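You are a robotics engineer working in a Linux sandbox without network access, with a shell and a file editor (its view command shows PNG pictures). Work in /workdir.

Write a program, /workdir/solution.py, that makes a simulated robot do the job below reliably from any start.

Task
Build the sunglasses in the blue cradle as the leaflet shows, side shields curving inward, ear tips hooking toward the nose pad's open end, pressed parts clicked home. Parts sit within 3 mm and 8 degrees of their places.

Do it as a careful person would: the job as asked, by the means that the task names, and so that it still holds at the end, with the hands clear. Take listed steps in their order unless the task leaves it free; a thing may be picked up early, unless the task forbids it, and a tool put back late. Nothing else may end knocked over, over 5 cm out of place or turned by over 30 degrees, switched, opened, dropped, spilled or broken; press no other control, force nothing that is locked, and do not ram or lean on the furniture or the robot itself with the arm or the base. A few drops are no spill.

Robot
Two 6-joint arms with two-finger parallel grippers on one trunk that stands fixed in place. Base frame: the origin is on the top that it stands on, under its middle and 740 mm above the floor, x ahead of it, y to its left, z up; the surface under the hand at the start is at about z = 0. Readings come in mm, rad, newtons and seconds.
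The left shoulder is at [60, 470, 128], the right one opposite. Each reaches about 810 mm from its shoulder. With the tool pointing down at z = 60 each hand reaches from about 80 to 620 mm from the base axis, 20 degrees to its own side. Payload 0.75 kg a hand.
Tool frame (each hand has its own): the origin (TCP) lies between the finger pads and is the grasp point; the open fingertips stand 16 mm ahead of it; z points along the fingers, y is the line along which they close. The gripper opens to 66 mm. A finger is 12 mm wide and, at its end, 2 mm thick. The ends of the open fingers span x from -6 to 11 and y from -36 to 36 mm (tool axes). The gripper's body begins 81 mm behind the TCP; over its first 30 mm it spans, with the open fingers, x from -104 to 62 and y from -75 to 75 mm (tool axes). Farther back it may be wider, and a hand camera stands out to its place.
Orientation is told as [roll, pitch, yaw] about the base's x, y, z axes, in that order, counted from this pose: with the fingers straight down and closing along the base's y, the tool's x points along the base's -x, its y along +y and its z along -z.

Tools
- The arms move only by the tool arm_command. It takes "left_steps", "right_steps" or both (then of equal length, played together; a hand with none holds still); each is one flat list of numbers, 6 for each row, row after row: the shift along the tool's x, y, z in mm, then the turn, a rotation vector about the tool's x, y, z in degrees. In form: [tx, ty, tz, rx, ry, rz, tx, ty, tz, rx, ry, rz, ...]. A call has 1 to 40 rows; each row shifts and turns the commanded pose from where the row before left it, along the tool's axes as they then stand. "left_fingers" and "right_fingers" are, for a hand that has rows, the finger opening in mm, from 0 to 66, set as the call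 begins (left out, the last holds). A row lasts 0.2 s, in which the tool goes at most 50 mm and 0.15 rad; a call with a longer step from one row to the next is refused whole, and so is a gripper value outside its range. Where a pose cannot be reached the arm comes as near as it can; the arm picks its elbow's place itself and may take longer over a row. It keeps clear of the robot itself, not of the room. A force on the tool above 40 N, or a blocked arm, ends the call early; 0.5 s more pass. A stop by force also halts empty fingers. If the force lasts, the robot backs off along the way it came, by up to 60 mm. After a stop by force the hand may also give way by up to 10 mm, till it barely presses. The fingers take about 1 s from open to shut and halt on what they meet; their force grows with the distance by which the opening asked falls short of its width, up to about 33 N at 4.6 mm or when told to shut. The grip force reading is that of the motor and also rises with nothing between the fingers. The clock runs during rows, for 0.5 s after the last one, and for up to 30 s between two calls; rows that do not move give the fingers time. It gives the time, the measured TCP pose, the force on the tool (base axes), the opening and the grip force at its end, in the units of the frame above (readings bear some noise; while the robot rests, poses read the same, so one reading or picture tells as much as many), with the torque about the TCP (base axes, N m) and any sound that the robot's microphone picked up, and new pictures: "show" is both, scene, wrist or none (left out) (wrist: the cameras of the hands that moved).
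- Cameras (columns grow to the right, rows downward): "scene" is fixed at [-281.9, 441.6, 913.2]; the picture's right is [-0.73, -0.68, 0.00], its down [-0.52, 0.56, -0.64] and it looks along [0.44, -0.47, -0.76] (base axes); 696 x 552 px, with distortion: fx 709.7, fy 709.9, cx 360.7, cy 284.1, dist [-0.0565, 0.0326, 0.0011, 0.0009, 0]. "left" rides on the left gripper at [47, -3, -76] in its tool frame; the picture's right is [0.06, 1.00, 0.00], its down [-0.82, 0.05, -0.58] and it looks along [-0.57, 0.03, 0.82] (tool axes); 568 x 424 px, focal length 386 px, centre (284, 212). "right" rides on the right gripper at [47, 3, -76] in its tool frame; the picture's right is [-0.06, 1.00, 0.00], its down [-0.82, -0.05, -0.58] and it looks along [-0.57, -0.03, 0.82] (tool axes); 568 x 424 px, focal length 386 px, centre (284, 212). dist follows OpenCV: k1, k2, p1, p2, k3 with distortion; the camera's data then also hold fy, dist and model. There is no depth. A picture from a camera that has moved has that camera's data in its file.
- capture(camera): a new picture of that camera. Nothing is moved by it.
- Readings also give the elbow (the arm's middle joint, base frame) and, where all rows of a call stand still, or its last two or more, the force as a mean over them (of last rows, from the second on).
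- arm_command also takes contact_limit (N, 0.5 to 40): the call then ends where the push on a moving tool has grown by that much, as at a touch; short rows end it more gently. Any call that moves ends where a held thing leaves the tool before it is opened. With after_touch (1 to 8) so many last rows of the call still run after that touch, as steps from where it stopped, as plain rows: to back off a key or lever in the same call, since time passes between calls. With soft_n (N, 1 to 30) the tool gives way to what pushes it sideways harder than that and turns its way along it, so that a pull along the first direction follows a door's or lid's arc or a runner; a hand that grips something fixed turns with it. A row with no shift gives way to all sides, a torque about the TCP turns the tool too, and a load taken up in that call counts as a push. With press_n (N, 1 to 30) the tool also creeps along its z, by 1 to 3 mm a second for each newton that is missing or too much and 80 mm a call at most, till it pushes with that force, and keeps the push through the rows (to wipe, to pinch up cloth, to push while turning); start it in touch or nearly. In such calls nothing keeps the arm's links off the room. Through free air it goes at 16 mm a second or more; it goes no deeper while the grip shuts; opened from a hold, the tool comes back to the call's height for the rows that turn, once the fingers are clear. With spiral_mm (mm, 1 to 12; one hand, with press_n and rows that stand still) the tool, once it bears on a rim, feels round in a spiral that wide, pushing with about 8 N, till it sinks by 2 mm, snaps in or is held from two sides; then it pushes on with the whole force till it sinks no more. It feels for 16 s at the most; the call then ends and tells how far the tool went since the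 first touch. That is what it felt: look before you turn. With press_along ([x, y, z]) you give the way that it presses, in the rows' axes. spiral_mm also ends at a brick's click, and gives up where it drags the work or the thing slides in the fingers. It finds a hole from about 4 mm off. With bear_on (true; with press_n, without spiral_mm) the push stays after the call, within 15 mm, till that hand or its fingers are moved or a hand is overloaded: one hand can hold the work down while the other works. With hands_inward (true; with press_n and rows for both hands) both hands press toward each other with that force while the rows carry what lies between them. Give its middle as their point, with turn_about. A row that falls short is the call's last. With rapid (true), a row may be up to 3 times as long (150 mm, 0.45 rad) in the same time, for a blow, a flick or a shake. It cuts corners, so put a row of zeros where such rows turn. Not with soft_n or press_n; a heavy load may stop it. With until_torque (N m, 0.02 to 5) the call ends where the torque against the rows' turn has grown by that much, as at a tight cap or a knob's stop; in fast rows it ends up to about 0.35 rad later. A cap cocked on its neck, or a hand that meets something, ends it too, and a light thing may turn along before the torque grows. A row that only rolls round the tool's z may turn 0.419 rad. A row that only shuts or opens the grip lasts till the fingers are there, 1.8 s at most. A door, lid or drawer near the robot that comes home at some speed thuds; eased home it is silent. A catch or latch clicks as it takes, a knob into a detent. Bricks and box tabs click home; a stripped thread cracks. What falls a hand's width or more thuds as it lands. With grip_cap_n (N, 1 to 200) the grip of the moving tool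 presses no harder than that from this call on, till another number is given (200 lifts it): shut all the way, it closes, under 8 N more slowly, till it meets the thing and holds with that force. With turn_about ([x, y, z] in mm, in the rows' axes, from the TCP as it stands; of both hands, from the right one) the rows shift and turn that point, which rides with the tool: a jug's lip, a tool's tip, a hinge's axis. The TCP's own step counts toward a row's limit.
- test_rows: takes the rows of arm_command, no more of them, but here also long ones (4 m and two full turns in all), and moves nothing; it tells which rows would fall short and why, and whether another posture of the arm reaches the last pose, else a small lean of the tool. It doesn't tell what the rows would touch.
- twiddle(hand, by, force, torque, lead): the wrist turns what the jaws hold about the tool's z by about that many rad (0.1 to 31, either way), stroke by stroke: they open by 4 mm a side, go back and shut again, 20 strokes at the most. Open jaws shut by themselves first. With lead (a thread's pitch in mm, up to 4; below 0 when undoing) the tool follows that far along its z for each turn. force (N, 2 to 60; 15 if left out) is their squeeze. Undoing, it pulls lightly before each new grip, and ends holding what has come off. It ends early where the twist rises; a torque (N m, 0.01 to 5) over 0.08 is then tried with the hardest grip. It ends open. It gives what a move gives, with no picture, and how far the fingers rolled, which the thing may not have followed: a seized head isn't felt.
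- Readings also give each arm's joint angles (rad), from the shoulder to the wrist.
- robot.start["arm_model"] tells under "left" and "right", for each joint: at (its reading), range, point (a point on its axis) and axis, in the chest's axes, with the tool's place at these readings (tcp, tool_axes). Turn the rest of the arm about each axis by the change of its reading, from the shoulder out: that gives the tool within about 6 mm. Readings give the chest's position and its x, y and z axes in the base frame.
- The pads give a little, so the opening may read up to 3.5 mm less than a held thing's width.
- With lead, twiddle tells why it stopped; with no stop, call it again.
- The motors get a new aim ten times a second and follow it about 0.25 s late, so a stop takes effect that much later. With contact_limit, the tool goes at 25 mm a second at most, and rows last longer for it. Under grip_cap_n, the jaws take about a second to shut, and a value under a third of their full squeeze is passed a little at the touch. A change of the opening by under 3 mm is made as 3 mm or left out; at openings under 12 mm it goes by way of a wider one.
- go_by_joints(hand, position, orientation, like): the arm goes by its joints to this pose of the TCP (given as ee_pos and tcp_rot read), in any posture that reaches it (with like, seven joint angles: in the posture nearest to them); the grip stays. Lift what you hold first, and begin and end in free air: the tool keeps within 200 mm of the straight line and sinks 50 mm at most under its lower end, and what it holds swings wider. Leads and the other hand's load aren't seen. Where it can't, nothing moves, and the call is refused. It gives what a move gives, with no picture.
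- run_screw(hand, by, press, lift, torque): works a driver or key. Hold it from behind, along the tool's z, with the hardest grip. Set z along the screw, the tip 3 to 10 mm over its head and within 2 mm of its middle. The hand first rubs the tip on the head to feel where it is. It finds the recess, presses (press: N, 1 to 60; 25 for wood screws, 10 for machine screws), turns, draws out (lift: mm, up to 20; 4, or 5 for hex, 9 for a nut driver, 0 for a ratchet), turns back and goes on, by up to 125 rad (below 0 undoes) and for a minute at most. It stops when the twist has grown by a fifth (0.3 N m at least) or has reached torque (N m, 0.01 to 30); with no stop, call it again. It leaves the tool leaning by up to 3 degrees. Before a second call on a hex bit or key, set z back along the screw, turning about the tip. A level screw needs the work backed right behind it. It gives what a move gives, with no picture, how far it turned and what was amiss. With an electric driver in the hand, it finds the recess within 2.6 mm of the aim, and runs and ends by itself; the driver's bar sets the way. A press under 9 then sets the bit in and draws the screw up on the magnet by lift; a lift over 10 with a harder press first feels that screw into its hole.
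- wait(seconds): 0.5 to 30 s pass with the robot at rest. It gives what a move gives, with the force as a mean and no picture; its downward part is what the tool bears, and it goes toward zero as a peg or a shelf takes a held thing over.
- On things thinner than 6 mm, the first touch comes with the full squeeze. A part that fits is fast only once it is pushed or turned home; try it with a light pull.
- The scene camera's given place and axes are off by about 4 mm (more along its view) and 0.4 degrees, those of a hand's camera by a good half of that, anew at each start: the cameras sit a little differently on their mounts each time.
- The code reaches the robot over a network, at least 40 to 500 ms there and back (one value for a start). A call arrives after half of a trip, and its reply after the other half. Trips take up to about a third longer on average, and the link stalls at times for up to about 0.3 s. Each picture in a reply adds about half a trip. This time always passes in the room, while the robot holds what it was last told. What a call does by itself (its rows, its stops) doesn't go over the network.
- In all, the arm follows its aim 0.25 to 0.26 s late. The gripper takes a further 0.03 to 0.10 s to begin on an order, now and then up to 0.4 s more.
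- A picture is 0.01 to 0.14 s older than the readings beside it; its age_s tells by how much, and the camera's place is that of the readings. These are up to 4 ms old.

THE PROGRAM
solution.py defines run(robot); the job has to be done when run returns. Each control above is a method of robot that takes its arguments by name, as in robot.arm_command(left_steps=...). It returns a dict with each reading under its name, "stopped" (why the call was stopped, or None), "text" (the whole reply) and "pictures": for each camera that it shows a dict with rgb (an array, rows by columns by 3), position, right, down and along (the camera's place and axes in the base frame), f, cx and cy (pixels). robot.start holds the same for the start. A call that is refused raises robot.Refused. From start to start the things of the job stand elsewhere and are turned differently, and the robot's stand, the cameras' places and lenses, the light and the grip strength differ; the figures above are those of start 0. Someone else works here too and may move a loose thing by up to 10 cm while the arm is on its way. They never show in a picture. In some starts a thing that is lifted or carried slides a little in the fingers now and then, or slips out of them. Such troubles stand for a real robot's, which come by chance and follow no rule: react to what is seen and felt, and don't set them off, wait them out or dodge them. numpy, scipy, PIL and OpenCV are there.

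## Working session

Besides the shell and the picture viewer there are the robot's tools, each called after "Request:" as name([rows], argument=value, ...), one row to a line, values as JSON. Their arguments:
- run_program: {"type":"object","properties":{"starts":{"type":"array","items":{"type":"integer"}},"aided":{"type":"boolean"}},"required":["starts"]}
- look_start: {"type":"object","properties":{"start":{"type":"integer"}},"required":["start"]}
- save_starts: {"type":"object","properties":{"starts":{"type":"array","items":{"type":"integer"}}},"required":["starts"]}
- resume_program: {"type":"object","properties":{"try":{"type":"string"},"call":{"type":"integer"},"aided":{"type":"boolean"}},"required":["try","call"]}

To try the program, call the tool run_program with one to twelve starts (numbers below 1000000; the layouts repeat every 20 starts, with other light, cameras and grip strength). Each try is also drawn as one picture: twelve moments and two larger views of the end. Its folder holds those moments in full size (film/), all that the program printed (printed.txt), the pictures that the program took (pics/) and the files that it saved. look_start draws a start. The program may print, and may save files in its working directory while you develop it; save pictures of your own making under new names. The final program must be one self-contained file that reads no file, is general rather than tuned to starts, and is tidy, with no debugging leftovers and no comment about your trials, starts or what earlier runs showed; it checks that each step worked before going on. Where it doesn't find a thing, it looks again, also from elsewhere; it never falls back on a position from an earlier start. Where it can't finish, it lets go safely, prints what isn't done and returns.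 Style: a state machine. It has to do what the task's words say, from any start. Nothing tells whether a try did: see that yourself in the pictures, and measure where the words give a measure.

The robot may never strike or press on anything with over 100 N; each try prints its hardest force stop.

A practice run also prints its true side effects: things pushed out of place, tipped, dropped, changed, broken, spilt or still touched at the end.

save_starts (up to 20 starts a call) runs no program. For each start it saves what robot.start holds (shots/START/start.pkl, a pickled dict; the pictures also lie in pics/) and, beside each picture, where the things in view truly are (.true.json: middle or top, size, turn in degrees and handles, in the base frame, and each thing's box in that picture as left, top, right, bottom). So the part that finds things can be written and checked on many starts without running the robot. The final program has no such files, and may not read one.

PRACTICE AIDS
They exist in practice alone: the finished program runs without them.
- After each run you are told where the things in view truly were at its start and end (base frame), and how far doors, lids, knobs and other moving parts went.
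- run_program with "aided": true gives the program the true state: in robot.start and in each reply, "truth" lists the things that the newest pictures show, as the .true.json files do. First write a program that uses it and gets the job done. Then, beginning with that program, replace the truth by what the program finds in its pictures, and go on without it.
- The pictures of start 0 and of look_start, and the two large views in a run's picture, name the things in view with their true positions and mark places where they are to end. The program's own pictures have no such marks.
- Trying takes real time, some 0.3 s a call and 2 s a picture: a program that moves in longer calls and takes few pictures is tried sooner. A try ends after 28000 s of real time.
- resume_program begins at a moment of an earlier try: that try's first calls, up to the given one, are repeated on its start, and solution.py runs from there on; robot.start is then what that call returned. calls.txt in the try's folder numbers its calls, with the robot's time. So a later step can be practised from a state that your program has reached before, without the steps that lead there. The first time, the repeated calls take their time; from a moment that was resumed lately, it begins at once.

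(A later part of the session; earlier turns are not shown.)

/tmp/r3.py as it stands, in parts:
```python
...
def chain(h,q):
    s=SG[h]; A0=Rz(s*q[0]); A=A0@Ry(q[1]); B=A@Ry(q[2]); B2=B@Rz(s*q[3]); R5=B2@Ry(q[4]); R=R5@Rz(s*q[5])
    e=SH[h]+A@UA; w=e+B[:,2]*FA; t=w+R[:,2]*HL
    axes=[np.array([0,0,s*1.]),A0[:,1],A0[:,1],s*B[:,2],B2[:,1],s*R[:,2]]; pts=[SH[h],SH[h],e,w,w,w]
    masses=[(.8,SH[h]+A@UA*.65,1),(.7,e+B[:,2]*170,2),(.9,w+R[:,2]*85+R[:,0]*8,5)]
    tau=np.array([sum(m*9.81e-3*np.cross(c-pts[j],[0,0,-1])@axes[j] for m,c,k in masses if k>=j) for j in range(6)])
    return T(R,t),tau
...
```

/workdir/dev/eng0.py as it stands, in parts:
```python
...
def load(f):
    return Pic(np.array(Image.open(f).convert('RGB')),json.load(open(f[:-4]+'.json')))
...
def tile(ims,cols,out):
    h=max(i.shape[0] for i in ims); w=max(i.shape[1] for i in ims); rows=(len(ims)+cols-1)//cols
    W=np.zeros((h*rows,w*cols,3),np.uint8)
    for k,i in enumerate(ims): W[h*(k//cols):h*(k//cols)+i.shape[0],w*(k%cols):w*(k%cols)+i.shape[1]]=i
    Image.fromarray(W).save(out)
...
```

View /tmp/a.png

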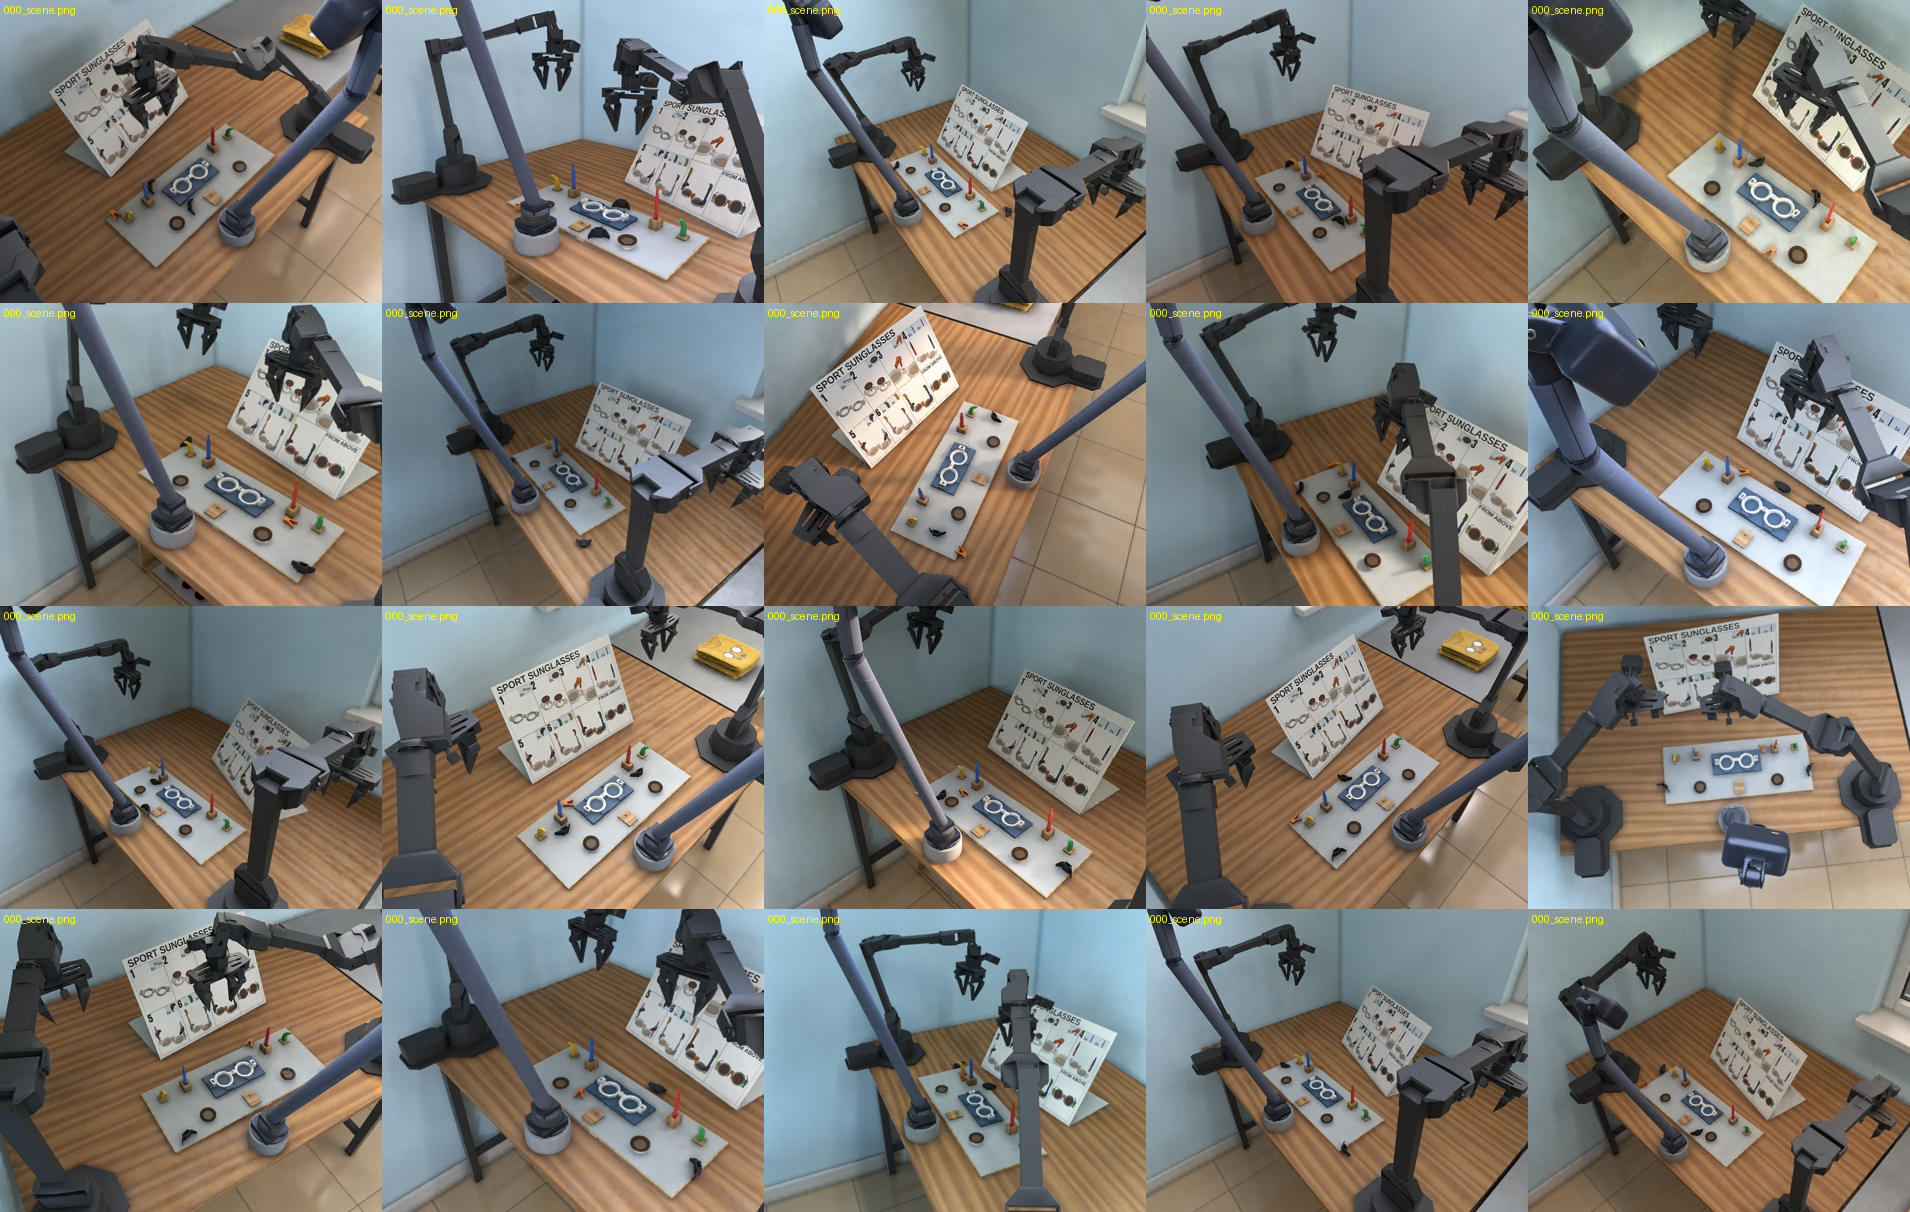

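```bash
mkdir -p /workdir/src; cd /workdir/src; cat > a_geometry.py <<'E'
"""Builds the sunglasses in the blue cradle.

Every thing is a small set of convex solids. The hand cameras track the edges of these
solids, which calibrates the arms and locates board, frame and parts. A state machine
then takes each part of the leaflet through find, pick, carry, fit and check.
Lengths are in mm and angles in rad; poses are 4 x 4 matrices.
"""
import itertools
from dataclasses import dataclass

import cv2
import numpy as np
from scipy.spatial import ConvexHull

X, Y, Z = np.eye(3)
DEG = np.pi / 180


# ---------------------------------------------------------------- poses

def pose(rotation=None, position=(0, 0, 0)):
    m = np.eye(4)
    m[:3, 3] = position
    if rotation is not None:
        m[:3, :3] = rotation
    return m


def shift(*position):
    return pose(position=np.ravel(position))


def turn(vector):
    return cv2.Rodrigues(np.asarray(vector, float))[0]


def turn_vector(rotation):
    return cv2.Rodrigues(np.ascontiguousarray(rotation))[0].ravel()


def turn_between(a, b):
    """The smallest rotation that takes direction a to direction b."""
    axis = np.cross(a, b)
    if np.linalg.norm(axis) < 1e-6:
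        axis = np.cross(a, X if abs(a[0]) < 0.9 else Y)
    return turn(unit(axis) * angle(a, b))


def inverse(m):
    return pose(m[:3, :3].T, -m[:3, :3].T @ m[:3, 3])


def apply(m, points):
    return np.asarray(points, float) @ m[:3, :3].T + m[:3, 3]


def from_twist(v):
    return pose(turn(v[3:]), v[:3])


def to_twist(m):
    return np.r_[m[:3, 3], turn_vector(m[:3, :3])]


def turned_about(point, vector):
    return shift(point) @ pose(turn(vector)) @ shift(-np.asarray(point, float))


def blend(a, b, share):
    return a @ from_twist(share * to_twist(inverse(a) @ b))


def unit(v):
    return np.asarray(v, float) / np.linalg.norm(v)


def angle(a, b):
    return np.arccos(np.clip(unit(a) @ unit(b), -1, 1))


def size(v):
    return float(np.linalg.norm(v))


# ---------------------------------------------------------------- shapes

COLOURS = dict(
    white=(225, 222, 220), cradle=(60, 85, 125), mat=(170, 170, 172), wood=(175, 125, 75),
    table=(160, 105, 62), black=(30, 30, 32), robot=(48, 48, 52), red=(205, 55, 55),
    blue=(45, 85, 175), green=(60, 160, 80), yellow=(190, 160, 35), orange=(200, 95, 30),
    brown=(75, 48, 30))
MATERIALS = list(COLOURS)
PALETTE = np.array(list(COLOURS.values()), float)


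def rectangle(x0, x1, y0, y1, z):
    return np.array([[x0, y0, z], [x1, y0, z], [x1, y1, z], [x0, y1, z]], float)


def centred(half_x, half_y, z, x=0, y=0):
    return rectangle(x - half_x, x + half_x, y - half_y, y + half_y, z)


def upright(x, y0, y1, z0, z1):
    return np.array([[x, y0, z0], [x, y1, z0], [x, y1, z1], [x, y0, z1]], float)


def loft(first, second, material, edges='fsj'):
    """A convex solid between two outlines; edges names those that show: of the first
    outline, of the second, and those that join the two."""
    return np.vstack([first, second]), material, edges


def box(x0, x1, y0, y1, z0, z1, material, edges='fsj'):
    return loft(rectangle(x0, x1, y0, y1, z0), rectangle(x0, x1, y0, y1, z1), material, edges)


def tube(outer0, outer1, inner0, inner1, material):
    def wall(outer, inner, k):
        return np.array([outer[k], outer[k - 1], inner[k - 1], inner[k]])
    return [loft(wall(outer0, inner0, k), wall(outer1, inner1, k), material) for k in range(4)]


def ring(y, profile, material, count=28):
    r, z = np.array(profile, float).T
    cuts = [np.c_[r * np.cos(a), y + r * np.sin(a), z] for a in np.linspace(0, 2 * np.pi, count + 1)]
    return [loft(a, b, material, 'j') for a, b in zip(cuts, cuts[1:])]


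def disc(x, y, radius, z0, z1, material, edges='fs', count=40):
    a = np.arange(count) * 2 * np.pi / count
    rims = [np.c_[x + radius * np.cos(a), y + radius * np.sin(a), np.full(count, z)] for z in (z0, z1)]
    return loft(*rims, material, edges)


class Shape:
    """Convex solids, with their face planes and with samples along their visible edges."""

    def __init__(self, solids, spacing=1.5):
        self.corners = [corners for corners, _, _ in solids]
        self.materials = [MATERIALS.index(material) for _, material, _ in solids]
        self.vertices = np.vstack(self.corners)
        self.centres = np.array([c.mean(0) for c in self.corners])
        self.radii = np.array([np.linalg.norm(c - c.mean(0), axis=1).max() for c in self.corners])
        self.planes = [np.unique(ConvexHull(c).equations.round(6), axis=0) for c in self.corners]
        self.middle = (self.vertices.min(0) + self.vertices.max(0)) / 2
        self.radius = np.linalg.norm(self.vertices - self.middle, axis=1).max()
        samples = [np.zeros((0, 6))]
        for corners, _, edges in solids:
            n = len(corners) // 2
            pairs = dict(f=[(k, (k + 1) % n) for k in range(n)],
                         s=[(n + k, n + (k + 1) % n) for k in range(n)],
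                         j=[(k, n + k) for k in range(n)])
            for i, j in itertools.chain(*(pairs[kind] for kind in edges)):
                run = corners[j] - corners[i]
                if size(run) > 0.8:
                    count = int(np.clip(round(size(run) / spacing), 1, 40))
                    shares = (np.arange(count)[:, None] + 0.5) / count
                    samples.append(np.c_[corners[i] + shares * run, np.tile(unit(run), (count, 1))])
        self.points, self.tangents = np.hsplit(np.vstack(samples), 2)

    def distance(self, points):
        """A lower bound on each point's distance from the shape, below 0 inside it."""
        return np.min([(points @ p[:, :3].T + p[:, 3]).max(1) for p in self.planes], axis=0)


# The board's and the frame's origin is on the table, under the middle of the frame.
BOARD_TOP = 9.0
BOARD_X, BOARD_Y = (-120, 80), (-250, 250)
RIM_Y, SOCKET_X, SOCKET_Y, STUD_X = 34.0, 4.0, 66.0, 7.5
HOLDER_X, HOLDER_Y, PEG_Y, PEDESTAL_X, PEDESTAL_Y = 35.0, 135.0, 205.0, -75.0, 130.0


def board_shape():
    solids = [box(*BOARD_X, *BOARD_Y, 0, 8.5, 'wood', ''),
              box(-119.2, 79.2, -249.2, 249.2, 8.5, BOARD_TOP, 'mat', 's'),
              box(-37.3, 37.3, -82.3, 82.3, BOARD_TOP, 17, 'cradle'),
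              box(-108, -64.2, -17, 17, BOARD_TOP, 14.3, 'wood'),
              box(-80, -76, -2, 2, 14.3, 19.5, 'wood', '')]
    for s in (-1, 1):
        solids += [box(u * 27.2, u * 35, s * 22, s * 46, 17, 21, 'cradle', '') for u in (-1, 1)]
        solids += [box(-8, 16, s * 72.7, s * 80, 17, 21, 'cradle', ''),
                   disc(PEDESTAL_X, s * PEDESTAL_Y, 13, BOARD_TOP, 21, 'mat', '', 12),
                   loft(*(centred(11.8, 11.8, z, HOLDER_X, s * PEG_Y) for z in (BOARD_TOP, 14.7)), 'wood'),
                   loft(*(centred(2.8, 1.3, z, HOLDER_X, s * PEG_Y) for z in (14.7, 25)), 'wood', '')]
        solids += tube(*(centred(a, b, z, HOLDER_X, s * HOLDER_Y)
                         for a, b in ((15, 11), (7.7, 4.1)) for z in (BOARD_TOP, 33)), 'wood')
    return Shape(solids, 2.5)


def frame_shape():
    solids = [box(2, 13, -12, 12, 17, 23.3, 'white'),
              loft(centred(2.4, 2.4, 23.3, STUD_X), centred(2.4, 2.4, 27.2, STUD_X), 'white'),
              loft(centred(2.4, 2.4, 27.2, STUD_X), centred(1.8, 1.8, 29.7, STUD_X), 'white', 's')]
    for s in (-1, 1):
        def cut(a, b, z):
            return centred(a, b, z, SOCKET_X, s * 66.15)
        solids += ring(s * RIM_Y, [(18.75, 17), (21.45, 17), (21.45, 20.3), (18.75, 20.3)], 'white')
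        solids += ring(s * RIM_Y, [(21.45, 17), (26.5, 17), (26.5, 23.5), (22.8, 23.5), (21.45, 21.2)], 'white')
        solids += tube(cut(9.05, 5.7, 17), cut(9.05, 5.7, 28.2), cut(4.2, 2.25, 17), cut(4.2, 2.25, 28.2), 'white')
        solids += tube(cut(9.05, 5.7, 28.2), cut(9.05, 5.7, 30), cut(4.2, 2.25, 28.2), cut(5.2, 3.2, 30), 'white')
        solids += [box(-4, 12, s * 56, s * 61, 17, 21, 'white', '')]
    return Shape(solids, 2.0)


# A part's origin is the middle of its lower end, and its axes are those of its place.
def lens_shape():
    return Shape([disc(0, 0, 21, 0, 4, 'brown')])


def nose_shape():
    solids = tube(*(centred(half, half, z) for half in (6.05, 2.9) for z in (0, 7)), 'orange')
    solids += [loft(centred(6.05, 6.05, 7), centred(6.05, 6.05, 11), 'orange')]
    solids += [loft(upright(-6, s * 2.2, s * 6, 1.1, 11), upright(-23.4, s * 8, s * 11, 1.1, 11), 'orange', 'sj')
               for s in (-1, 1)]
    return Shape(solids, 1.0)


def temple_shape(colour):
    return Shape([loft(centred(4, 2, 0), centred(4, 2, 10), colour),
                  loft(centred(5.8, 2.25, 10), centred(5.8, 2.25, 76.5), colour),
                  loft(centred(5.8, 2.25, 76.5), centred(4.1, 1.65, 85.5), colour, 'sj'),
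                  loft(centred(3.05, 1.4, 85.5), centred(3.05, 1.4, 100), colour, 'j'),
                  loft(centred(3.05, 1.4, 100), centred(2.4, 1.0, 101), colour, 's')])


def shield_shape():
    solids = tube(*(centred(a, b, z) for a, b in ((9.25, 5.55), (6.9, 3.35)) for z in (0, 22)), 'black')
    for s in (-1, 1):
        root, bend, end = (upright(s * 9.25, -1.45, 1.45, 0, 21.9), upright(s * 17, 2, 4.9, 0, 18.85),
                           upright(s * 24.5, 9.5, 12.3, 0, 8.8))
        solids += [loft(root, bend, 'black', 'j'), loft(bend, end, 'black', 'sj')]
    return Shape(solids)


def tip_shape(colour):
    cuts = [centred(6.45, 4.5, 0), centred(6.45, 4.5, 15), rectangle(-6.7, 4.7, -3.9, 3.9, 26),
            rectangle(-12.5, -1.8, -3.3, 3.3, 37), rectangle(-23, -15.3, -2.7, 2.7, 48)]
    return Shape([loft(a, b, colour) for a, b in zip(cuts, cuts[1:])])


FINGERTIP = np.array([3.4, 0, 15.7])        # middle of the line between the tips, tool frame


def finger_shape(side):
    def cut(back, thickness):
        return rectangle(-1.55 - 0.355 * back, 8.4 + 0.21 * back, side * (0.098 * back - 0.1),
                         side * thickness, FINGERTIP[2] - back)
    a = np.arange(8) * np.pi / 4
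    bulge = [np.c_[21 + 10 * np.cos(a), np.full(8, side * y), 10 * np.sin(a) - 53] for y in (6.5, 27)]
    return Shape([loft(cut(0, 1.55), cut(35, 15.7), 'robot', 'fj'), loft(cut(35, 15.7), cut(55, 26), 'robot', ''),
                  loft(cut(55, 26), cut(76, 28), 'robot', ''), loft(*bulge, 'robot', ''),
                  box(-18, 24, side * 7, side * 28, -82, -58, 'robot', '')], 1.0)


BOARD, FRAME = board_shape(), frame_shape()
TABLE = Shape([box(-150, 800, -700, 700, -30, 0, 'table', '')])
TRUNK = Shape([disc(0, 0, 48, 0, 62, 'robot', '', 12), disc(0, 0, 27, 62, 600, 'robot', '', 12)])
FINGERS = {side: finger_shape(side) for side in (-1, 1)}
GRIPPER = Shape([box(-22, 24, -75, 75, -108, -81, 'robot'), box(-48, 26, -28, 28, -215, -108, 'robot'),
                 box(24, 62, -12, 12, -94, -66, 'robot'), box(-106, -48, -24, 24, -152, -102, 'robot')], 8.0)


# ---------------------------------------------------------------- arm geometry

UPPER_ARM, FOREARM, HAND_LENGTH = np.array([59.55, 0, 300]), 300.0, 199.7
JOINT_LOW = np.array([-2.9, -1.0, 0.33, -2.9, 0.25, -2.9])
JOINT_HIGH = np.array([2.9, 1.17, 2.7, 2.9, 2.12, 2.9])
TOOL_DOWN = np.diag([-1.0, 1.0, -1.0])


def tool_rotation(yaw, pitch=0.0):
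    return turn(yaw * Z) @ turn(pitch * Y) @ TOOL_DOWN


def forward(side, q):
    """Tool pose from joint angles; side is 1 for the left arm and -1 for the right."""
    upper = turn(q[0] * Z) @ turn(q[1] * Y)
    fore = upper @ turn(q[2] * Y)
    tool = fore @ turn(q[3] * Z) @ turn(q[4] * Y) @ turn(q[5] * Z)
    return pose(tool, shoulder(side) + upper @ UPPER_ARM + FOREARM * fore[:, 2] + HAND_LENGTH * tool[:, 2])


def backward(side, tool):
    """Joint angles for a tool pose; beyond its reach the arm comes out straight."""
    wrist = tool[:3, 3] - HAND_LENGTH * tool[:3, 2] - shoulder(side)
    upper, lean = size(UPPER_ARM), np.arctan2(UPPER_ARM[0], UPPER_ARM[2])
    bend = np.arccos(np.clip((wrist @ wrist - upper ** 2 - FOREARM ** 2) / (2 * upper * FOREARM), -1, 1))
    waist = np.arctan2(wrist[1], wrist[0])
    lift = (np.arctan2(size(wrist[:2]), wrist[2]) - lean
            - np.arctan2(FOREARM * np.sin(bend), upper + FOREARM * np.cos(bend)))
    m = (turn(waist * Z) @ turn((lift + bend + lean) * Y)).T @ tool[:3, :3]
    return np.array([waist, lift, bend + lean, np.arctan2(m[1, 2], m[0, 2]),
                     np.arccos(np.clip(m[2, 2], -1, 1)), np.arctan2(m[2, 1], -m[2, 0])])


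def shoulder(side):
    return np.array([60.0, 470.0 * side, 128.0])


def camera_mount(side):
    along = unit([-0.5742, 0.0343 * side, 0.818])
    down = unit(np.cross(along, [0.06 * side, 1, 0]))
    return pose(np.c_[np.cross(down, along), down, along], (47.15, -2.75 * side, -76.35))


MOUNTS = {side: camera_mount(side) for side in (-1, 1)}
E
cat > b_vision.py <<'E'


# ---------------------------------------------------------------- pictures and edges

def cast(scene, rays):
    """What each camera ray meets first in a list of (shape, pose in the camera):
    its depth, the index in the list, the material and the surface normal."""
    depth, normal = np.full(len(rays), 1e4), np.zeros((len(rays), 3))
    body, material = np.full(len(rays), -1), np.full(len(rays), -1)
    directions = rays / np.linalg.norm(rays, axis=1, keepdims=True)
    for index, (shape, placed) in enumerate(scene):
        origin, local = inverse(placed)[:3, 3], rays @ placed[:3, :3]
        centres = apply(placed, shape.centres)
        near = (directions @ centres.T) ** 2 >= (centres ** 2).sum(1) - shape.radii ** 2
        for solid in np.nonzero(near.any(0))[0]:
            chosen, planes = np.nonzero(near[:, solid])[0], shape.planes[solid]
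            slope = local[chosen] @ planes[:, :3].T
            slope[np.abs(slope) < 1e-12] = 1e-12
            reach = -(planes[:, :3] @ origin + planes[:, 3]) / slope
            entries = np.where(slope < 0, reach, -1e9)
            enter, leave = entries.max(1), np.where(slope > 0, reach, 1e9).min(1)
            hit = (enter <= leave) & (enter > 0) & (enter < depth[chosen])
            met = chosen[hit]
            depth[met], body[met], material[met] = enter[hit], index, shape.materials[solid]
            normal[met] = planes[entries[hit].argmax(1), :3] @ placed[:3, :3].T
    return depth, body, material, normal


@dataclass
class Edges:
    """Visible edge samples of a shape: points in its frame, their normals in the picture,
    and the materials to either side."""
    points: np.ndarray
    normals: np.ndarray
    materials: np.ndarray

    def where(self, chosen):
        return Edges(self.points[chosen], self.normals[chosen], self.materials[chosen])

    @property
    def outline(self):
        return self.materials[:, 0] != self.materials[:, 1]


class Picture:
    """A hand camera's picture, with the readings of that hand."""

    def __init__(self, data, side, reading, gap):
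        self.rgb = np.asarray(data['rgb'])[..., :3]
        self.smooth = cv2.GaussianBlur(np.sqrt(self.rgb.astype(np.float32)), (0, 0), 0.7)
        self.height, self.width = self.rgb.shape[:2]
        self.focal, self.centre = data['f'], np.array([data['cx'], data['cy']]) - 0.5
        self.side, self.reading, self.gap = side, reading, gap
        self.tool = self.camera = None

    def project(self, points):
        return points[:, :2] / np.maximum(points[:, 2:], 1) * self.focal + self.centre

    def rays(self, pixels):
        return np.c_[(np.asarray(pixels) - self.centre) / self.focal, np.ones(len(pixels))]

    def contains(self, pixels, border=4):
        return ((pixels > border) & (pixels < (self.width - 1 - border, self.height - 1 - border))).all(1)

    def edges(self, scene, index):
        shape, placed = scene[index]
        points = apply(placed, shape.points)
        pixels = self.project(points)
        along = self.project(points + 0.1 * shape.tangents @ placed[:3, :3].T) - pixels
        length = np.linalg.norm(along, axis=1)
        seen = (points[:, 2] > 15) & self.contains(pixels) & (length * points[:, 2] > 0.025 * self.focal)
        own, depth, pixels = shape.points[seen], points[seen, 2], pixels[seen]
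        normals = along[seen] @ [[0, 1], [-1, 0]] / length[seen, None]
        probes = np.vstack([pixels + offset * normals for offset in (-0.3, 0.3, -2, 2)])
        met, body, material, facing = (a.reshape(4, len(own), *a.shape[1:]) for a in cast(scene, self.rays(probes)))
        visible = ((np.abs(met[:2] - depth) < 1.2) & (body[:2] == index)).any(0) & (met[:2].min(0) > depth - 1.2)
        marked = (material[0] != material[1]) | ((facing[0] * facing[1]).sum(1) < 0.8) | (np.abs(met[0] - met[1]) > 3)
        clean = (material[:2] == material[2:]).all(0)
        return Edges(own, normals, material[:2].T).where(visible & marked & clean)

    def contrasts(self, edges):
        """The direction in colour of the step across each edge; zero where that is not known."""
        step = np.sqrt(PALETTE[edges.materials[:, 1]]) - np.sqrt(PALETTE[edges.materials[:, 0]])
        length = np.linalg.norm(step, axis=1, keepdims=True)
        known = (length > 1.5) & (edges.materials >= 0).all(1, keepdims=True)
        return known * step / np.maximum(length, 1e-6)

    def match(self, edges, placed, radius):
        """How far along its normal the picture shows each edge, and how clearly (0 to 1)."""
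        count = len(edges.points)
        if not count:
            return np.zeros(0), np.zeros(0)
        pixels, normals = self.project(apply(placed, edges.points)), edges.normals
        steps = np.arange(-radius - 1, radius + 1.01, 0.5)
        profile = 0
        for aside in (-1, 0, 1):
            grid = (pixels + aside * normals @ [[0, 1], [-1, 0]])[:, None] + steps[:, None] * normals[:, None]
            profile = profile + cv2.remap(self.smooth, grid.astype(np.float32), None, cv2.INTER_LINEAR,
                                          borderMode=cv2.BORDER_REPLICATE) / 3
        slope, steps = profile[:, 2:] - profile[:, :-2], steps[1:-1]
        strength, contrast = np.linalg.norm(slope, axis=2), self.contrasts(edges)
        agrees = ((slope * contrast[:, None]).sum(2) > 0.3 * strength) | ~contrast.any(1)[:, None]
        peak = np.pad((strength[:, 1:-1] >= strength[:, :-2]) & (strength[:, 1:-1] > strength[:, 2:]), ((0, 0), (1, 1)))
        merit = peak * agrees * np.sqrt(strength) * np.exp(-0.5 * (steps / (0.8 * radius)) ** 2)
        rows, best = np.arange(count), np.clip(merit.argmax(1), 1, len(steps) - 2)
        before, top, after = (strength[rows, best + k] for k in (-1, 0, 1))
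        fine = np.clip(0.5 * (before - after) / np.minimum(before - 2 * top + after, -1e-6), -0.5, 0.5)
        return steps[best] + 0.5 * fine, (merit[rows, best] > 0) * np.clip((top - 0.08) / 0.6, 0, 1)

    def equations(self, edges, placed, radius, samples=50):
        """Normal equations for the twist, in the shape's own frame, that lays its edges on the picture's.
        Neighbouring samples err alike, so all together count as no more than so many samples."""
        if radius > 3:
            edges = edges.where(edges.outline)
        offsets, clarity = self.match(edges, placed, radius)
        points = apply(placed, edges.points)
        gradient = np.c_[edges.normals, -(edges.normals * points[:, :2]).sum(1) / points[:, 2]]
        gradient = (gradient * self.focal / points[:, 2:]) @ placed[:3, :3]
        jacobian = np.c_[gradient, np.cross(edges.points, gradient)]
        weight = clarity ** 2 / (1 + (3 * offsets / radius) ** 2) * np.where(edges.outline, 1, 0.4)
        weight *= min(1, samples / max(weight.sum(), 1)) / (0.25 * radius) ** 2
        return jacobian.T @ (weight[:, None] * jacobian), jacobian.T @ (weight * offsets)

    def agreement(self, edges, placed, within=1.0):
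        """For each edge sample, whether the picture shows it in its place."""
        offsets, clarity = self.match(edges, placed, 2)
        return (np.abs(offsets) < within) & (clarity > 0.1)

    def best_offset(self, edges, placed, reach, turns=(0,), scales=(1,)):
        """Searches the picture for an outline; gives the pixels where its samples fit best."""
        contrast = self.contrasts(edges).astype(np.float32)
        pixels = self.project(apply(placed, edges.points))
        slack, half = 20, int(reach) // 2
        border = 2 * (half + slack) + 2
        blurred = cv2.GaussianBlur(self.smooth, (0, 0), 2.0)
        dx, dy = (np.pad(cv2.Sobel(blurred, cv2.CV_32F, *order) / 8, ((border, border), (border, border), (0, 0)))
                  [::2, ::2] for order in ((1, 0), (0, 1)))
        useful = np.nonzero(contrast.any(1))[0]
        useful = useful[np.unique(np.round(pixels[useful] / 5), axis=0, return_index=True)[1]]
        if len(useful) < 6:
            return pixels
        maps = []
        for k in useful:
            u, v = np.round((pixels[k] + border) / 2).astype(int)
            window = np.s_[v - half - slack:v + half + slack + 1, u - half - slack:u + half + slack + 1]
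            maps.append(np.clip((dx[window] * edges.normals[k, 0] + dy[window] * edges.normals[k, 1]) @ contrast[k],
                                -0.15, 0.35))
        middle, best = pixels[useful].mean(0), (-np.inf, pixels)
        for rotation, scale in itertools.product(turns, scales):
            moved = (pixels - middle) @ turn(rotation * Z)[:2, :2].T * scale + middle
            starts = np.clip(np.round((moved - pixels)[useful] / 2).astype(int), -slack, slack) + slack
            total = sum(m[v:v + 2 * half + 1, u:u + 2 * half + 1] for m, (u, v) in zip(maps, starts))
            if total.max() > best[0]:
                row, column = np.unravel_index(total.argmax(), total.shape)
                best = total.max(), moved + 2 * (np.array([column, row]) - half)
        return best[1]

    def point_equations(self, own, placed, pixels, spread):
        """Normal equations for the twist that brings a shape's points to the given pixels."""
        points = apply(placed, own)
        matrix, vector = np.zeros((6, 6)), np.zeros(6)
        for axis in (0, 1):
            gradient = np.c_[np.tile(np.eye(2)[axis], (len(own), 1)), -points[:, axis] / points[:, 2]]
            gradient = (gradient * self.focal / points[:, 2:]) @ placed[:3, :3]
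            jacobian = np.c_[gradient, np.cross(own, gradient)]
            matrix += jacobian.T @ jacobian
            vector += jacobian.T @ (pixels - self.project(points))[:, axis]
        return matrix / (len(own) * spread ** 2), vector / (len(own) * spread ** 2)

    def silhouette(self, scene, scale=1.0, corner=(0, 0), extent=None):
        """The pixels that a scene covers, in a window of the picture drawn at a scale."""
        width, height = extent or (self.width, self.height)
        mask = np.zeros((height, width), np.uint8)
        for shape, placed in scene:
            for corners in shape.corners:
                points = apply(placed, corners)
                front, behind = points[points[:, 2] >= 5], points[points[:, 2] < 5]
                if len(front):
                    cuts = [a + (b - a) * (a[2] - 5) / (a[2] - b[2]) for a in front for b in behind]
                    pixels = (self.project(np.vstack([front, *cuts])) - corner + 0.5) * scale - 0.5
                    hull = cv2.convexHull(np.round(pixels * 8).astype(np.int32))
                    cv2.fillConvexPoly(mask, hull, 1, shift=3)
        return mask > 0


def fingers_at(tool, gap):
    return [(FINGERS[side], tool @ shift(0, side * gap / 2, 0)) for side in (-1, 1)]


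def seen_from(camera, scene):
    view = inverse(camera)
    return [(shape, view @ placed) for shape, placed in scene]


# ---------------------------------------------------------------- calibration

class Calibration:
    """A Kalman filter over what the readings do not tell: for each arm the zeros of its joints,
    the seat of its camera and the play that is left, and the places of board and frame."""
    JOINTS, SEAT, PLAY = ({1: slice(k, k + 6), -1: slice(k + 18, k + 24)} for k in (0, 6, 12))
    BOARD, FRAME = slice(36, 42), slice(42, 48)
    PLAY_SPREAD = np.array([0.4, 0.4, 0.4, 0.004, 0.004, 0.003])

    def __init__(self):
        arm = np.r_[0.025, 0.02, 0.02, 0.05, 0.04, 0.04, 1.5, 1.5, 2.2, [0.005] * 3, self.PLAY_SPREAD]
        spread = np.r_[arm, arm, 50, 50, 0.2, 1e-4, 1e-4, 0.2, 0.3, 0.3, 0.05, 1e-4, 1e-4, 0.005]
        self.state, self.covariance = np.zeros(48), np.diag(spread ** 2)
        self.origin = np.eye(4)
        self.posture = {}

    def tool(self, side, reading, state=None):
        """Where the tool truly is at a reading."""
        state = self.state if state is None else state
        return forward(side, backward(side, reading) + state[self.JOINTS[side]]) @ from_twist(state[self.PLAY[side]])

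    def joints(self, side, tool):
        """The joint readings at which the tool truly has this pose."""
        return backward(side, tool @ inverse(from_twist(self.state[self.PLAY[side]]))) - self.state[self.JOINTS[side]]

    def mount(self, side, state=None):
        return MOUNTS[side] @ from_twist((self.state if state is None else state)[self.SEAT[side]])

    def board(self, state=None):
        return self.origin @ from_twist((self.state if state is None else state)[self.BOARD])

    def frame(self, state=None):
        return self.board(state) @ from_twist((self.state if state is None else state)[self.FRAME])

    def loosen(self, block, spread):
        self.covariance[block, block] += np.diag(np.square(spread))

    def after_contact(self, slide=1.0):
        """A push may have shifted the board on the table and the frame in its cradle."""
        self.loosen(self.BOARD, [slide, slide, 0, 0, 0, slide / 200])
        self.loosen(self.FRAME, [0.3, 0.3, 0, 0, 0, 0.004])

    def moved(self, side, reading):
        """The play found in one posture says less about another, the more the two differ."""
        joints, block = backward(side, reading), self.PLAY[side]
        kept = 0.9 * np.exp(-size(joints - self.posture.get(side, joints)) / 0.5)
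        self.posture[side] = joints
        self.state[block] *= kept
        self.covariance[block] *= kept
        self.covariance[:, block] *= kept
        self.loosen(block, self.PLAY_SPREAD * np.sqrt(1 - kept ** 2))

    def in_camera(self, picture, state):
        """The poses of board, frame and tool in a picture's camera."""
        hand = inverse(self.mount(picture.side, state))
        view = hand @ inverse(self.tool(picture.side, picture.reading, state))
        return dict(board=view @ self.board(state), frame=view @ self.frame(state), hand=hand)

    def jacobians(self, picture, state):
        at = self.in_camera(picture, state)
        result = {name: np.zeros((6, 48)) for name in at}
        for k in np.r_[self.JOINTS[picture.side], self.SEAT[picture.side], self.PLAY[picture.side], 36:48]:
            nudged = self.in_camera(picture, state + 1e-4 * np.eye(48)[k])
            for name in at:
                result[name][:, k] = to_twist(inverse(at[name]) @ nudged[name]) / 1e-4
        return result

    def solve(self, state, jacobians, equations):
        """One Gauss-Newton step from state, for equations given as (carrier, matrix, vector)."""
        information = np.linalg.inv(self.covariance)
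        vector = information @ (self.state - state)
        for name, matrix, part in equations:
            information = information + jacobians[name].T @ matrix @ jacobians[name]
            vector = vector + jacobians[name].T @ part
        covariance = np.linalg.inv(information)
        return state + covariance @ vector, (covariance + covariance.T) / 2

    def see_fingers(self, picture):
        """Finds the camera's seat from the outline of the open fingers."""
        state = self.state
        jacobians = self.jacobians(picture, state)
        for radius in (0, 6, 4, 3, 2, 2):
            hand = self.in_camera(picture, state)['hand']
            scene = fingers_at(hand, picture.gap)
            found = [picture.edges(scene, k) for k in (0, 1)]
            edges = Edges(np.vstack([e.points + [0, s * picture.gap / 2, 0] for e, s in zip(found, (-1, 1))]),
                          np.vstack([e.normals for e in found]), np.vstack([e.materials for e in found]))
            edges = edges.where(edges.outline)
            edges.materials[edges.materials < 0] = MATERIALS.index('mat')
            if radius:
                equations = picture.equations(edges, hand, radius, 20)
            else:
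                pixels = picture.best_offset(edges, hand, 24, scales=(0.96, 0.98, 1, 1.02, 1.04))
                equations = picture.point_equations(edges.points, hand, pixels, 1.0)
            state, covariance = self.solve(state, jacobians, [('hand', *equations)])
        fits = picture.agreement(edges, self.in_camera(picture, state)['hand']).mean() > 0.7
        if fits:
            self.state, self.covariance = state, covariance
        return fits

    def fit_board(self, picture, occluders, search):
        """Fits the edges of board and frame, first searching so many pixels around. Gives the share
        of their outline that then agrees, its number of samples, the state and the covariance."""
        state, names = self.state, ('board', 'frame')
        for radius in ((0, 8, 6, 4, 3, 2, 2) if search else (5, 3, 2, 2)):
            at = self.in_camera(picture, state)
            if radius not in (2, 4, 6):
                tool = self.tool(picture.side, picture.reading, state)
                scene = [(BOARD, at['board']), (FRAME, at['frame']), *fingers_at(at['hand'], picture.gap),
                         *seen_from(tool @ inverse(at['hand']), [(TABLE, np.eye(4)), (TRUNK, np.eye(4)),
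                                                                 *occluders(tool, self.board(state))])]
                edges = {name: picture.edges(scene, k) for k, name in enumerate(names)}
                jacobians = self.jacobians(picture, state)
                if sum(e.outline.sum() for e in edges.values()) < 20:
                    return 0.0, 0, self.state, self.covariance
            if radius:
                equations = [(name, *picture.equations(edges[name], at[name], radius)) for name in names]
            else:
                both = Edges(*(np.vstack([getattr(e, field) for e in edges.values()])
                               for field in ('points', 'normals', 'materials')))
                pixels = picture.best_offset(both, at['board'], search, np.arange(-4, 5, 2) * DEG * search / 50,
                                             1 + np.array([-0.04, 0, 0.04]) * search / 50)
                equations = [('board', *picture.point_equations(both.points, at['board'], pixels, 1.0))]
            state, covariance = self.solve(state, jacobians, equations)
        at = self.in_camera(picture, state)
        agreed = np.hstack([picture.agreement(e.where(e.outline), at[name]) for name, e in edges.items()])
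        return agreed.mean(), len(agreed), state, covariance

    def see_board(self, picture, occluders, search=0):
        """Takes a picture into the filter and notes its camera's pose; tells whether the board was seen."""
        self.moved(picture.side, picture.reading)
        share, count, state, covariance = self.fit_board(picture, occluders, search)
        if count and share < 0.7 and not search:
            before = self.covariance.copy()
            self.after_contact(5.0)
            wider = self.fit_board(picture, occluders, 30)
            self.covariance = before
            if wider[0] > share + 0.15:
                share, count, state, covariance = wider
        if share > 0.55:
            self.state, self.covariance = state, covariance
        picture.share = share
        picture.tool = self.tool(picture.side, picture.reading)
        picture.camera = picture.tool @ self.mount(picture.side)
        return share > 0.55


def board_guesses(picture, camera):
    """Likely poses of the board in a picture taken from above, the best first."""
    cell, reach = 4.0, 140
    height, radius = 14.0, 70
    grid = (np.arange(2 * reach + 1) - reach) * cell
    below = camera[:3, 3] + camera[:3, 2] * (height - camera[2, 3]) / camera[2, 2]
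    plane = np.stack([*np.meshgrid(grid + below[0], grid + below[1]), np.full((len(grid),) * 2, height)], axis=-1)
    pixels = picture.project(apply(inverse(camera), plane.reshape(-1, 3))).reshape(len(grid), -1, 2).astype(np.float32)
    free = ~picture.silhouette(fingers_at(inverse(MOUNTS[picture.side]), picture.gap - 6))
    valid = cv2.remap(free.astype(np.float32), pixels, None, cv2.INTER_NEAREST)

    def features(rgb, weight):
        logs = np.log(rgb.astype(np.float32) + 10)
        both = np.dstack([logs[..., 1], 2 * (logs[..., 2] - logs[..., 0])]) * weight[..., None]
        mean = cv2.GaussianBlur(both, (0, 0), 6) / (cv2.GaussianBlur(weight, (0, 0), 6)[..., None] + 1e-3)
        return np.clip(both - mean * weight[..., None], -0.4, 0.4)

    seen = features(cv2.remap(cv2.GaussianBlur(picture.rgb, (0, 0), 1.5), pixels, None, cv2.INTER_LINEAR), valid)
    grid = (np.arange(2 * radius + 1) - radius) * cell
    u, v = np.meshgrid(grid, grid)
    above = pose(TOOL_DOWN, (0, 0, 3000))
    rays = np.c_[-u.ravel() / 3000, v.ravel() / 3000, np.ones(u.size)]
    material = cast(seen_from(above, [(shape, np.eye(4)) for shape in (BOARD, FRAME, TABLE)]), rays)[2]
    model = features(PALETTE[np.where(material < 0, MATERIALS.index('table'), material)].reshape(*u.shape, 3),
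                     np.ones(u.shape, np.float32))
    guesses = []
    for yaw in np.arange(0, 360, 5):
        template = cv2.warpAffine(model, cv2.getRotationMatrix2D((radius, radius), -float(yaw), 1), u.shape)
        _, score, _, (column, row) = cv2.minMaxLoc(cv2.matchTemplate(seen, template, cv2.TM_CCORR))
        middle = plane[row + radius, column + radius]
        guesses.append((score, pose(turn(yaw * DEG * Z), (*middle[:2], 0))))
    return [placed for _, placed in sorted(guesses, key=lambda guess: -guess[0])]
E
cd /workdir; cat > /tmp/t1.py <<'E'
import pickle,sys,time
exec(open('src/a_geometry.py').read()+open('src/b_vision.py').read())
np.set_printoptions(precision=2,suppress=True,linewidth=170)
from scipy.spatial.transform import Rotation as Rot
def rd(r,h): return pose(Rot.from_euler('xyz',r[h+'_tcp_rot']).as_matrix()@TOOL_DOWN,r[h+'_ee_pos'])
L=[r for r in pickle.load(open('runs/004_start0/log.pkl','rb')) if r[3].get('pictures')]
cal=Calibration(); first=set()
for i in list(range(26))+[37,38]+list(range(26,37)):
    tag,h,c,r=L[i]; s=1 if h=='left' else -1
    pic=Picture(r['pictures'][h],s,rd(r,h),r[h+'_finger_gap']); t=time.time()
    if not first:
        g=board_guesses(pic,pic.reading@MOUNTS[s]); print([(m[:2,3],round(np.degrees(turn_vector(m[:3,:3])[2]))) for m in g[:4]],time.time()-t); cal.origin=g[0]
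    f=cal.see_fingers(pic) if i in(0,1,37,38) else None
    ok=cal.see_board(pic,lambda t,b:[],0 if s in first else 50); first.add(s)
    print(i,tag.ljust(15),f,ok,round(pic.share,2),round(time.time()-t,2),np.degrees(cal.state[cal.JOINTS[s]]),cal.state[cal.SEAT[s]][:3],cal.state[cal.PLAY[s]]*[1,1,1,57,57,57],cal.board()[:2,3],cal.state[42:44])
E
python3 /tmp/t1.py
```

```text
[(array([206.65, -38.78]), 0), (array([202.65, -34.78]), 5), (array([206.65, -38.78]), -5), (array([202.65, -34.78]), 10)] 0.290205717086792
0 frame 0 30      True True 0.97 0.49 [-0.17  0.09 -0.02  4.65 -0.38 -1.02] [0.01 0.59 0.33] [-0.   -0.    0.   -0.02  0.03 -0.01] [185.66 -22.68] [ 0.14 -0.12]
1 frame 0 30      True True 0.94 0.09 [-0.22  0.21 -0.18  4.62 -0.04 -1.61] [-0.    0.61  0.32] [-0.05  0.01  0.01 -0.01  0.08 -0.07] [185.65 -22.86] [ 0.18 -0.14]
2 frame 0 0       None True 0.88 0.07 [-0.19  0.29 -0.49  4.31 -0.12 -1.3 ] [-0.04  0.64  0.31] [ 0.17 -0.05 -0.26  0.01 -0.28 -0.07] [187.23 -22.04] [ 0.2  -0.11]
3 frame 0 -25     None True 0.81 0.08 [-0.23  0.3  -0.52  4.17  0.02 -1.32] [-0.19  0.55  0.29] [ 0.17 -0.06  0.03 -0.09 -0.59 -0.09] [187.83 -22.6 ] [ 0.19 -0.08]
4 frame 60 0      None True 0.94 0.07 [-0.35  0.23 -0.41  4.14 -0.02 -1.4 ] [-0.17  0.57  0.29] [ 0.3  -0.17 -0.14  0.02  0.03 -0.02] [188.8  -23.07] [ 0.18 -0.07]
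5 frame 90 -20    None True 0.95 0.07 [-0.36  0.18 -0.32  4.1  -0.05 -1.51] [-0.15  0.58  0.29] [ 0.03  0.08  0.01  0.06  0.01 -0.06] [188.96 -23.33] [ 0.15 -0.09]
6 frame 90 30     None True 0.96 0.06 [-0.39  0.17 -0.32  4.12 -0.07 -1.59] [-0.16  0.53  0.3 ] [ 0.17 -0.29  0.01 -0.08 -0.28 -0.  ] [189.09 -23.29] [ 0.12 -0.06]
7 socket 0 30     None True 0.95 0.06 [-0.34  0.17 -0.31  4.14 -0.07 -1.67] [-0.18  0.57  0.3 ] [-0.04  0.1   0.19 -0.18  0.28 -0.09] [188.68 -23.18] [ 0.11 -0.05]
8 socket 0 -20    None True 0.97 0.06 [-0.43  0.18 -0.31  4.11 -0.05 -1.63] [-0.25  0.46  0.29] [ 0.36 -0.21  0.27 -0.14 -0.66 -0.02] [189.47 -23.47] [ 0.1  -0.03]
9 socket 90 0     None True 0.99 0.07 [-0.38  0.18 -0.33  4.11 -0.04 -1.59] [-0.23  0.47  0.29] [-0.27 -0.07  0.    0.07  0.04  0.05] [189.2  -23.38] [ 0.09 -0.03]
10 socket 40 0     None True 0.97 0.08 [-0.37  0.18 -0.32  4.09 -0.05 -1.62] [-0.17  0.45  0.29] [ 0.13  0.28 -0.08  0.31 -0.2  -0.04] [189.18 -23.42] [0.08 0.  ]
11 red 0 0         None True 0.89 0.05 [-0.32  0.16 -0.29  4.09 -0.06 -1.62] [-0.17  0.45  0.29] [ 0.13  0.32  0.14  0.02 -0.03  0.06] [188.79 -23.43] [0.08 0.01]
12 red 0 -30       None True 0.9 0.04 [-0.32  0.15 -0.27  4.08 -0.07 -1.61] [-0.19  0.42  0.28] [ 0.25  0.03  0.23 -0.09 -0.3   0.05] [188.82 -23.52] [0.08 0.02]
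13 red 90 -30      None True 0.86 0.08 [-0.32  0.15 -0.27  4.07 -0.03 -1.62] [-0.24  0.42  0.29] [-0.23  0.18  0.06 -0.09  0.11 -0.07] [188.83 -23.67] [0.07 0.02]
14 red 45 -30      None True 0.94 0.07 [-0.29  0.11 -0.22  4.06 -0.06 -1.7 ] [-0.23  0.41  0.28] [ 0.5   0.17  0.1   0.11 -0.22 -0.19] [188.54 -23.72] [0.08 0.02]
15 green 0 -25     None True 0.79 0.02 [-0.31  0.11 -0.22  4.06 -0.05 -1.69] [-0.26  0.36  0.28] [ 0.3  -0.09  0.22 -0.1  -0.55  0.13] [188.71 -23.79] [0.08 0.02]
16 green 90 -25    None True 0.77 0.08 [-0.33  0.13 -0.26  4.07 -0.04 -1.67] [-0.25  0.36  0.28] [-0.23 -0.25 -0.11 -0.    0.08 -0.05] [188.86 -23.71] [0.07 0.02]
17 green 0 30      None True 0.96 0.03 [-0.3   0.14 -0.26  4.08 -0.03 -1.68] [-0.25  0.36  0.27] [ 0.1   0.3  -0.18 -0.03  0.03 -0.03] [188.63 -23.68] [0.07 0.01]
18 green 60 0      None True 0.9 0.07 [-0.31  0.13 -0.26  4.07 -0.04 -1.67] [-0.22  0.36  0.27] [-0.22 -0.02 -0.06  0.24 -0.   -0.01] [188.68 -23.69] [0.07 0.01]
19 lens 0 30       None True 1.0 0.03 [-0.31  0.13 -0.26  4.07 -0.03 -1.66] [-0.19  0.38  0.26] [-0.28 -0.02 -0.21  0.25  0.16 -0.08] [188.75 -23.74] [0.07 0.03]
20 lens 90 -25     None True 0.94 0.08 [-0.3   0.1  -0.2   4.07 -0.07 -1.65] [-0.16  0.4   0.24] [ 0.67 -0.07  0.15  0.19  0.2  -0.04] [188.62 -23.85] [0.07 0.03]
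21 block 0 30      None True 0.85 0.03 [-0.34  0.09 -0.19  4.07 -0.07 -1.64] [-0.16  0.4   0.25] [ 0.38 -0.03 -0.06 -0.03 -0.    0.02] [188.97 -23.95] [0.07 0.02]
22 block 90 -10    None True 0.92 0.06 [-0.32  0.08 -0.17  4.07 -0.07 -1.63] [-0.16  0.41  0.24] [ 0.45 -0.39 -0.21  0.03  0.1  -0.06] [188.77 -23.97] [0.07 0.02]
23 shield 50 -25   None True 0.88 0.06 [-0.34  0.07 -0.16  4.08 -0.08 -1.63] [-0.16  0.4   0.24] [ 0.15 -0.25 -0.24  0.01 -0.06  0.03] [188.91 -24.02] [0.07 0.02]
24 shield 140 -25  None True 0.9 0.03 [-0.32  0.06 -0.15  4.08 -0.09 -1.65] [-0.13  0.42  0.24] [-0.02 -0.01 -0.55  0.13  0.13 -0.08] [188.7  -23.95] [0.06 0.03]
25 shield 95 0     None True 0.77 0.04 [-0.33  0.06 -0.15  4.08 -0.09 -1.65] [-0.13  0.43  0.24] [ 0.33 -0.04 -0.16 -0.01  0.04  0.  ] [188.8  -23.98] [0.07 0.03]
37 board 0 30      True True 0.75 0.14 [ 1.82  0.14  1.12 -0.14  1.38  0.27] [-1.55 -0.91  1.8 ] [-0.02  0.04  0.02  0.03  0.02  0.  ] [195.33 -25.87] [0.07 0.03]
38 board -90 20    True True 0.84 0.19 [ 1.34 -0.16  1.14  0.3   1.1  -0.28] [-1.85 -0.92  1.85] [ 0.08  0.01 -0.23 -0.17 -0.12 -0.05] [193.3  -22.73] [ 0.15 -0.05]
26 nose 0 30       None True 0.86 0.02 [ 1.27 -0.19  1.16 -0.07  1.16 -0.71] [-1.97 -0.92  1.84] [ 0.22  0.35 -0.77  0.03  0.13 -0.2 ] [191.56 -23.46] [ 0.18 -0.04]
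27 nose 0 -20      None True 0.67 0.05 [ 1.31 -0.04  0.82  0.08  1.3  -0.59] [-2.06 -0.87  1.83] [-0.18  0.38 -0.97 -0.12  0.02 -0.05] [192.58 -23.95] [ 0.17 -0.1 ]
28 nose -90 -25    None True 0.59 0.21 [ 1.36  0.18  0.42 -0.03  1.48 -0.69] [-2.19 -0.88  1.84] [-0.59 -0.02 -1.28  0.04  0.02 -0.02] [191.88 -23.88] [ 0.07 -0.41]
29 nose -150 -10   None True 0.75 0.04 [ 1.18  0.05  0.57 -0.02  1.38 -1.02] [-2.01 -0.83  1.82] [-0.56  0.03 -0.81  0.36  0.13 -0.16] [191.16 -23.78] [-0.06 -0.5 ]
30 nose -45 0      None True 0.75 0.05 [ 1.18  0.05  0.57 -0.02  1.38 -1.01] [-2.01 -0.83  1.82] [ 0.   -0.   -0.02 -0.    0.01  0.02] [192.96 -24.37] [-0.06 -0.5 ]
31 yellow -90 -25  None True 0.64 0.21 [ 1.17  0.13  0.42 -0.04  1.42 -1.1 ] [-2.04 -0.83  1.82] [-0.01 -0.16 -0.55  0.04 -0.01 -0.06] [192.78 -25.32] [-0.23 -0.87]
32 yellow 0 30     None False 0.47 0.06 [ 1.17  0.13  0.42 -0.04  1.42 -1.1 ] [-2.04 -0.83  1.82] [-0.   -0.   -0.01  0.   -0.   -0.  ] [192.78 -25.32] [-0.23 -0.87]
33 yellow 0 -25    None True 0.62 0.06 [ 1.14  0.19  0.34 -0.07  1.42 -1.22] [-2.08 -0.82  1.82] [ 0.25  0.18 -0.24 -0.03 -0.03 -0.01] [193.75 -26.12] [-0.23 -0.88]
34 shield -43 -20  None True 0.82 0.03 [ 1.05  0.23  0.3  -0.09  1.45 -1.42] [-2.21 -0.83  1.82] [ 0.6  -0.42 -0.01 -0.25  0.01 -0.02] [194.57 -26.66] [-0.23 -0.89]
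35 shield -133 -20 None True 0.76 0.08 [ 1.01  0.15  0.39 -0.08  1.4  -1.48] [-2.14 -0.77  1.8 ] [-0.08  0.27 -0.47  0.13  0.24 -0.11] [193.94 -26.4 ] [-0.14 -0.55]
36 shield -90 30   None True 0.72 0.04 [ 0.99  0.25  0.27 -0.1   1.46 -1.59] [-2.17 -0.76  1.8 ] [-0.39 -0.57  0.09  0.11  0.11 -0.17] [194.41 -26.84] [-0.21 -0.36]
```

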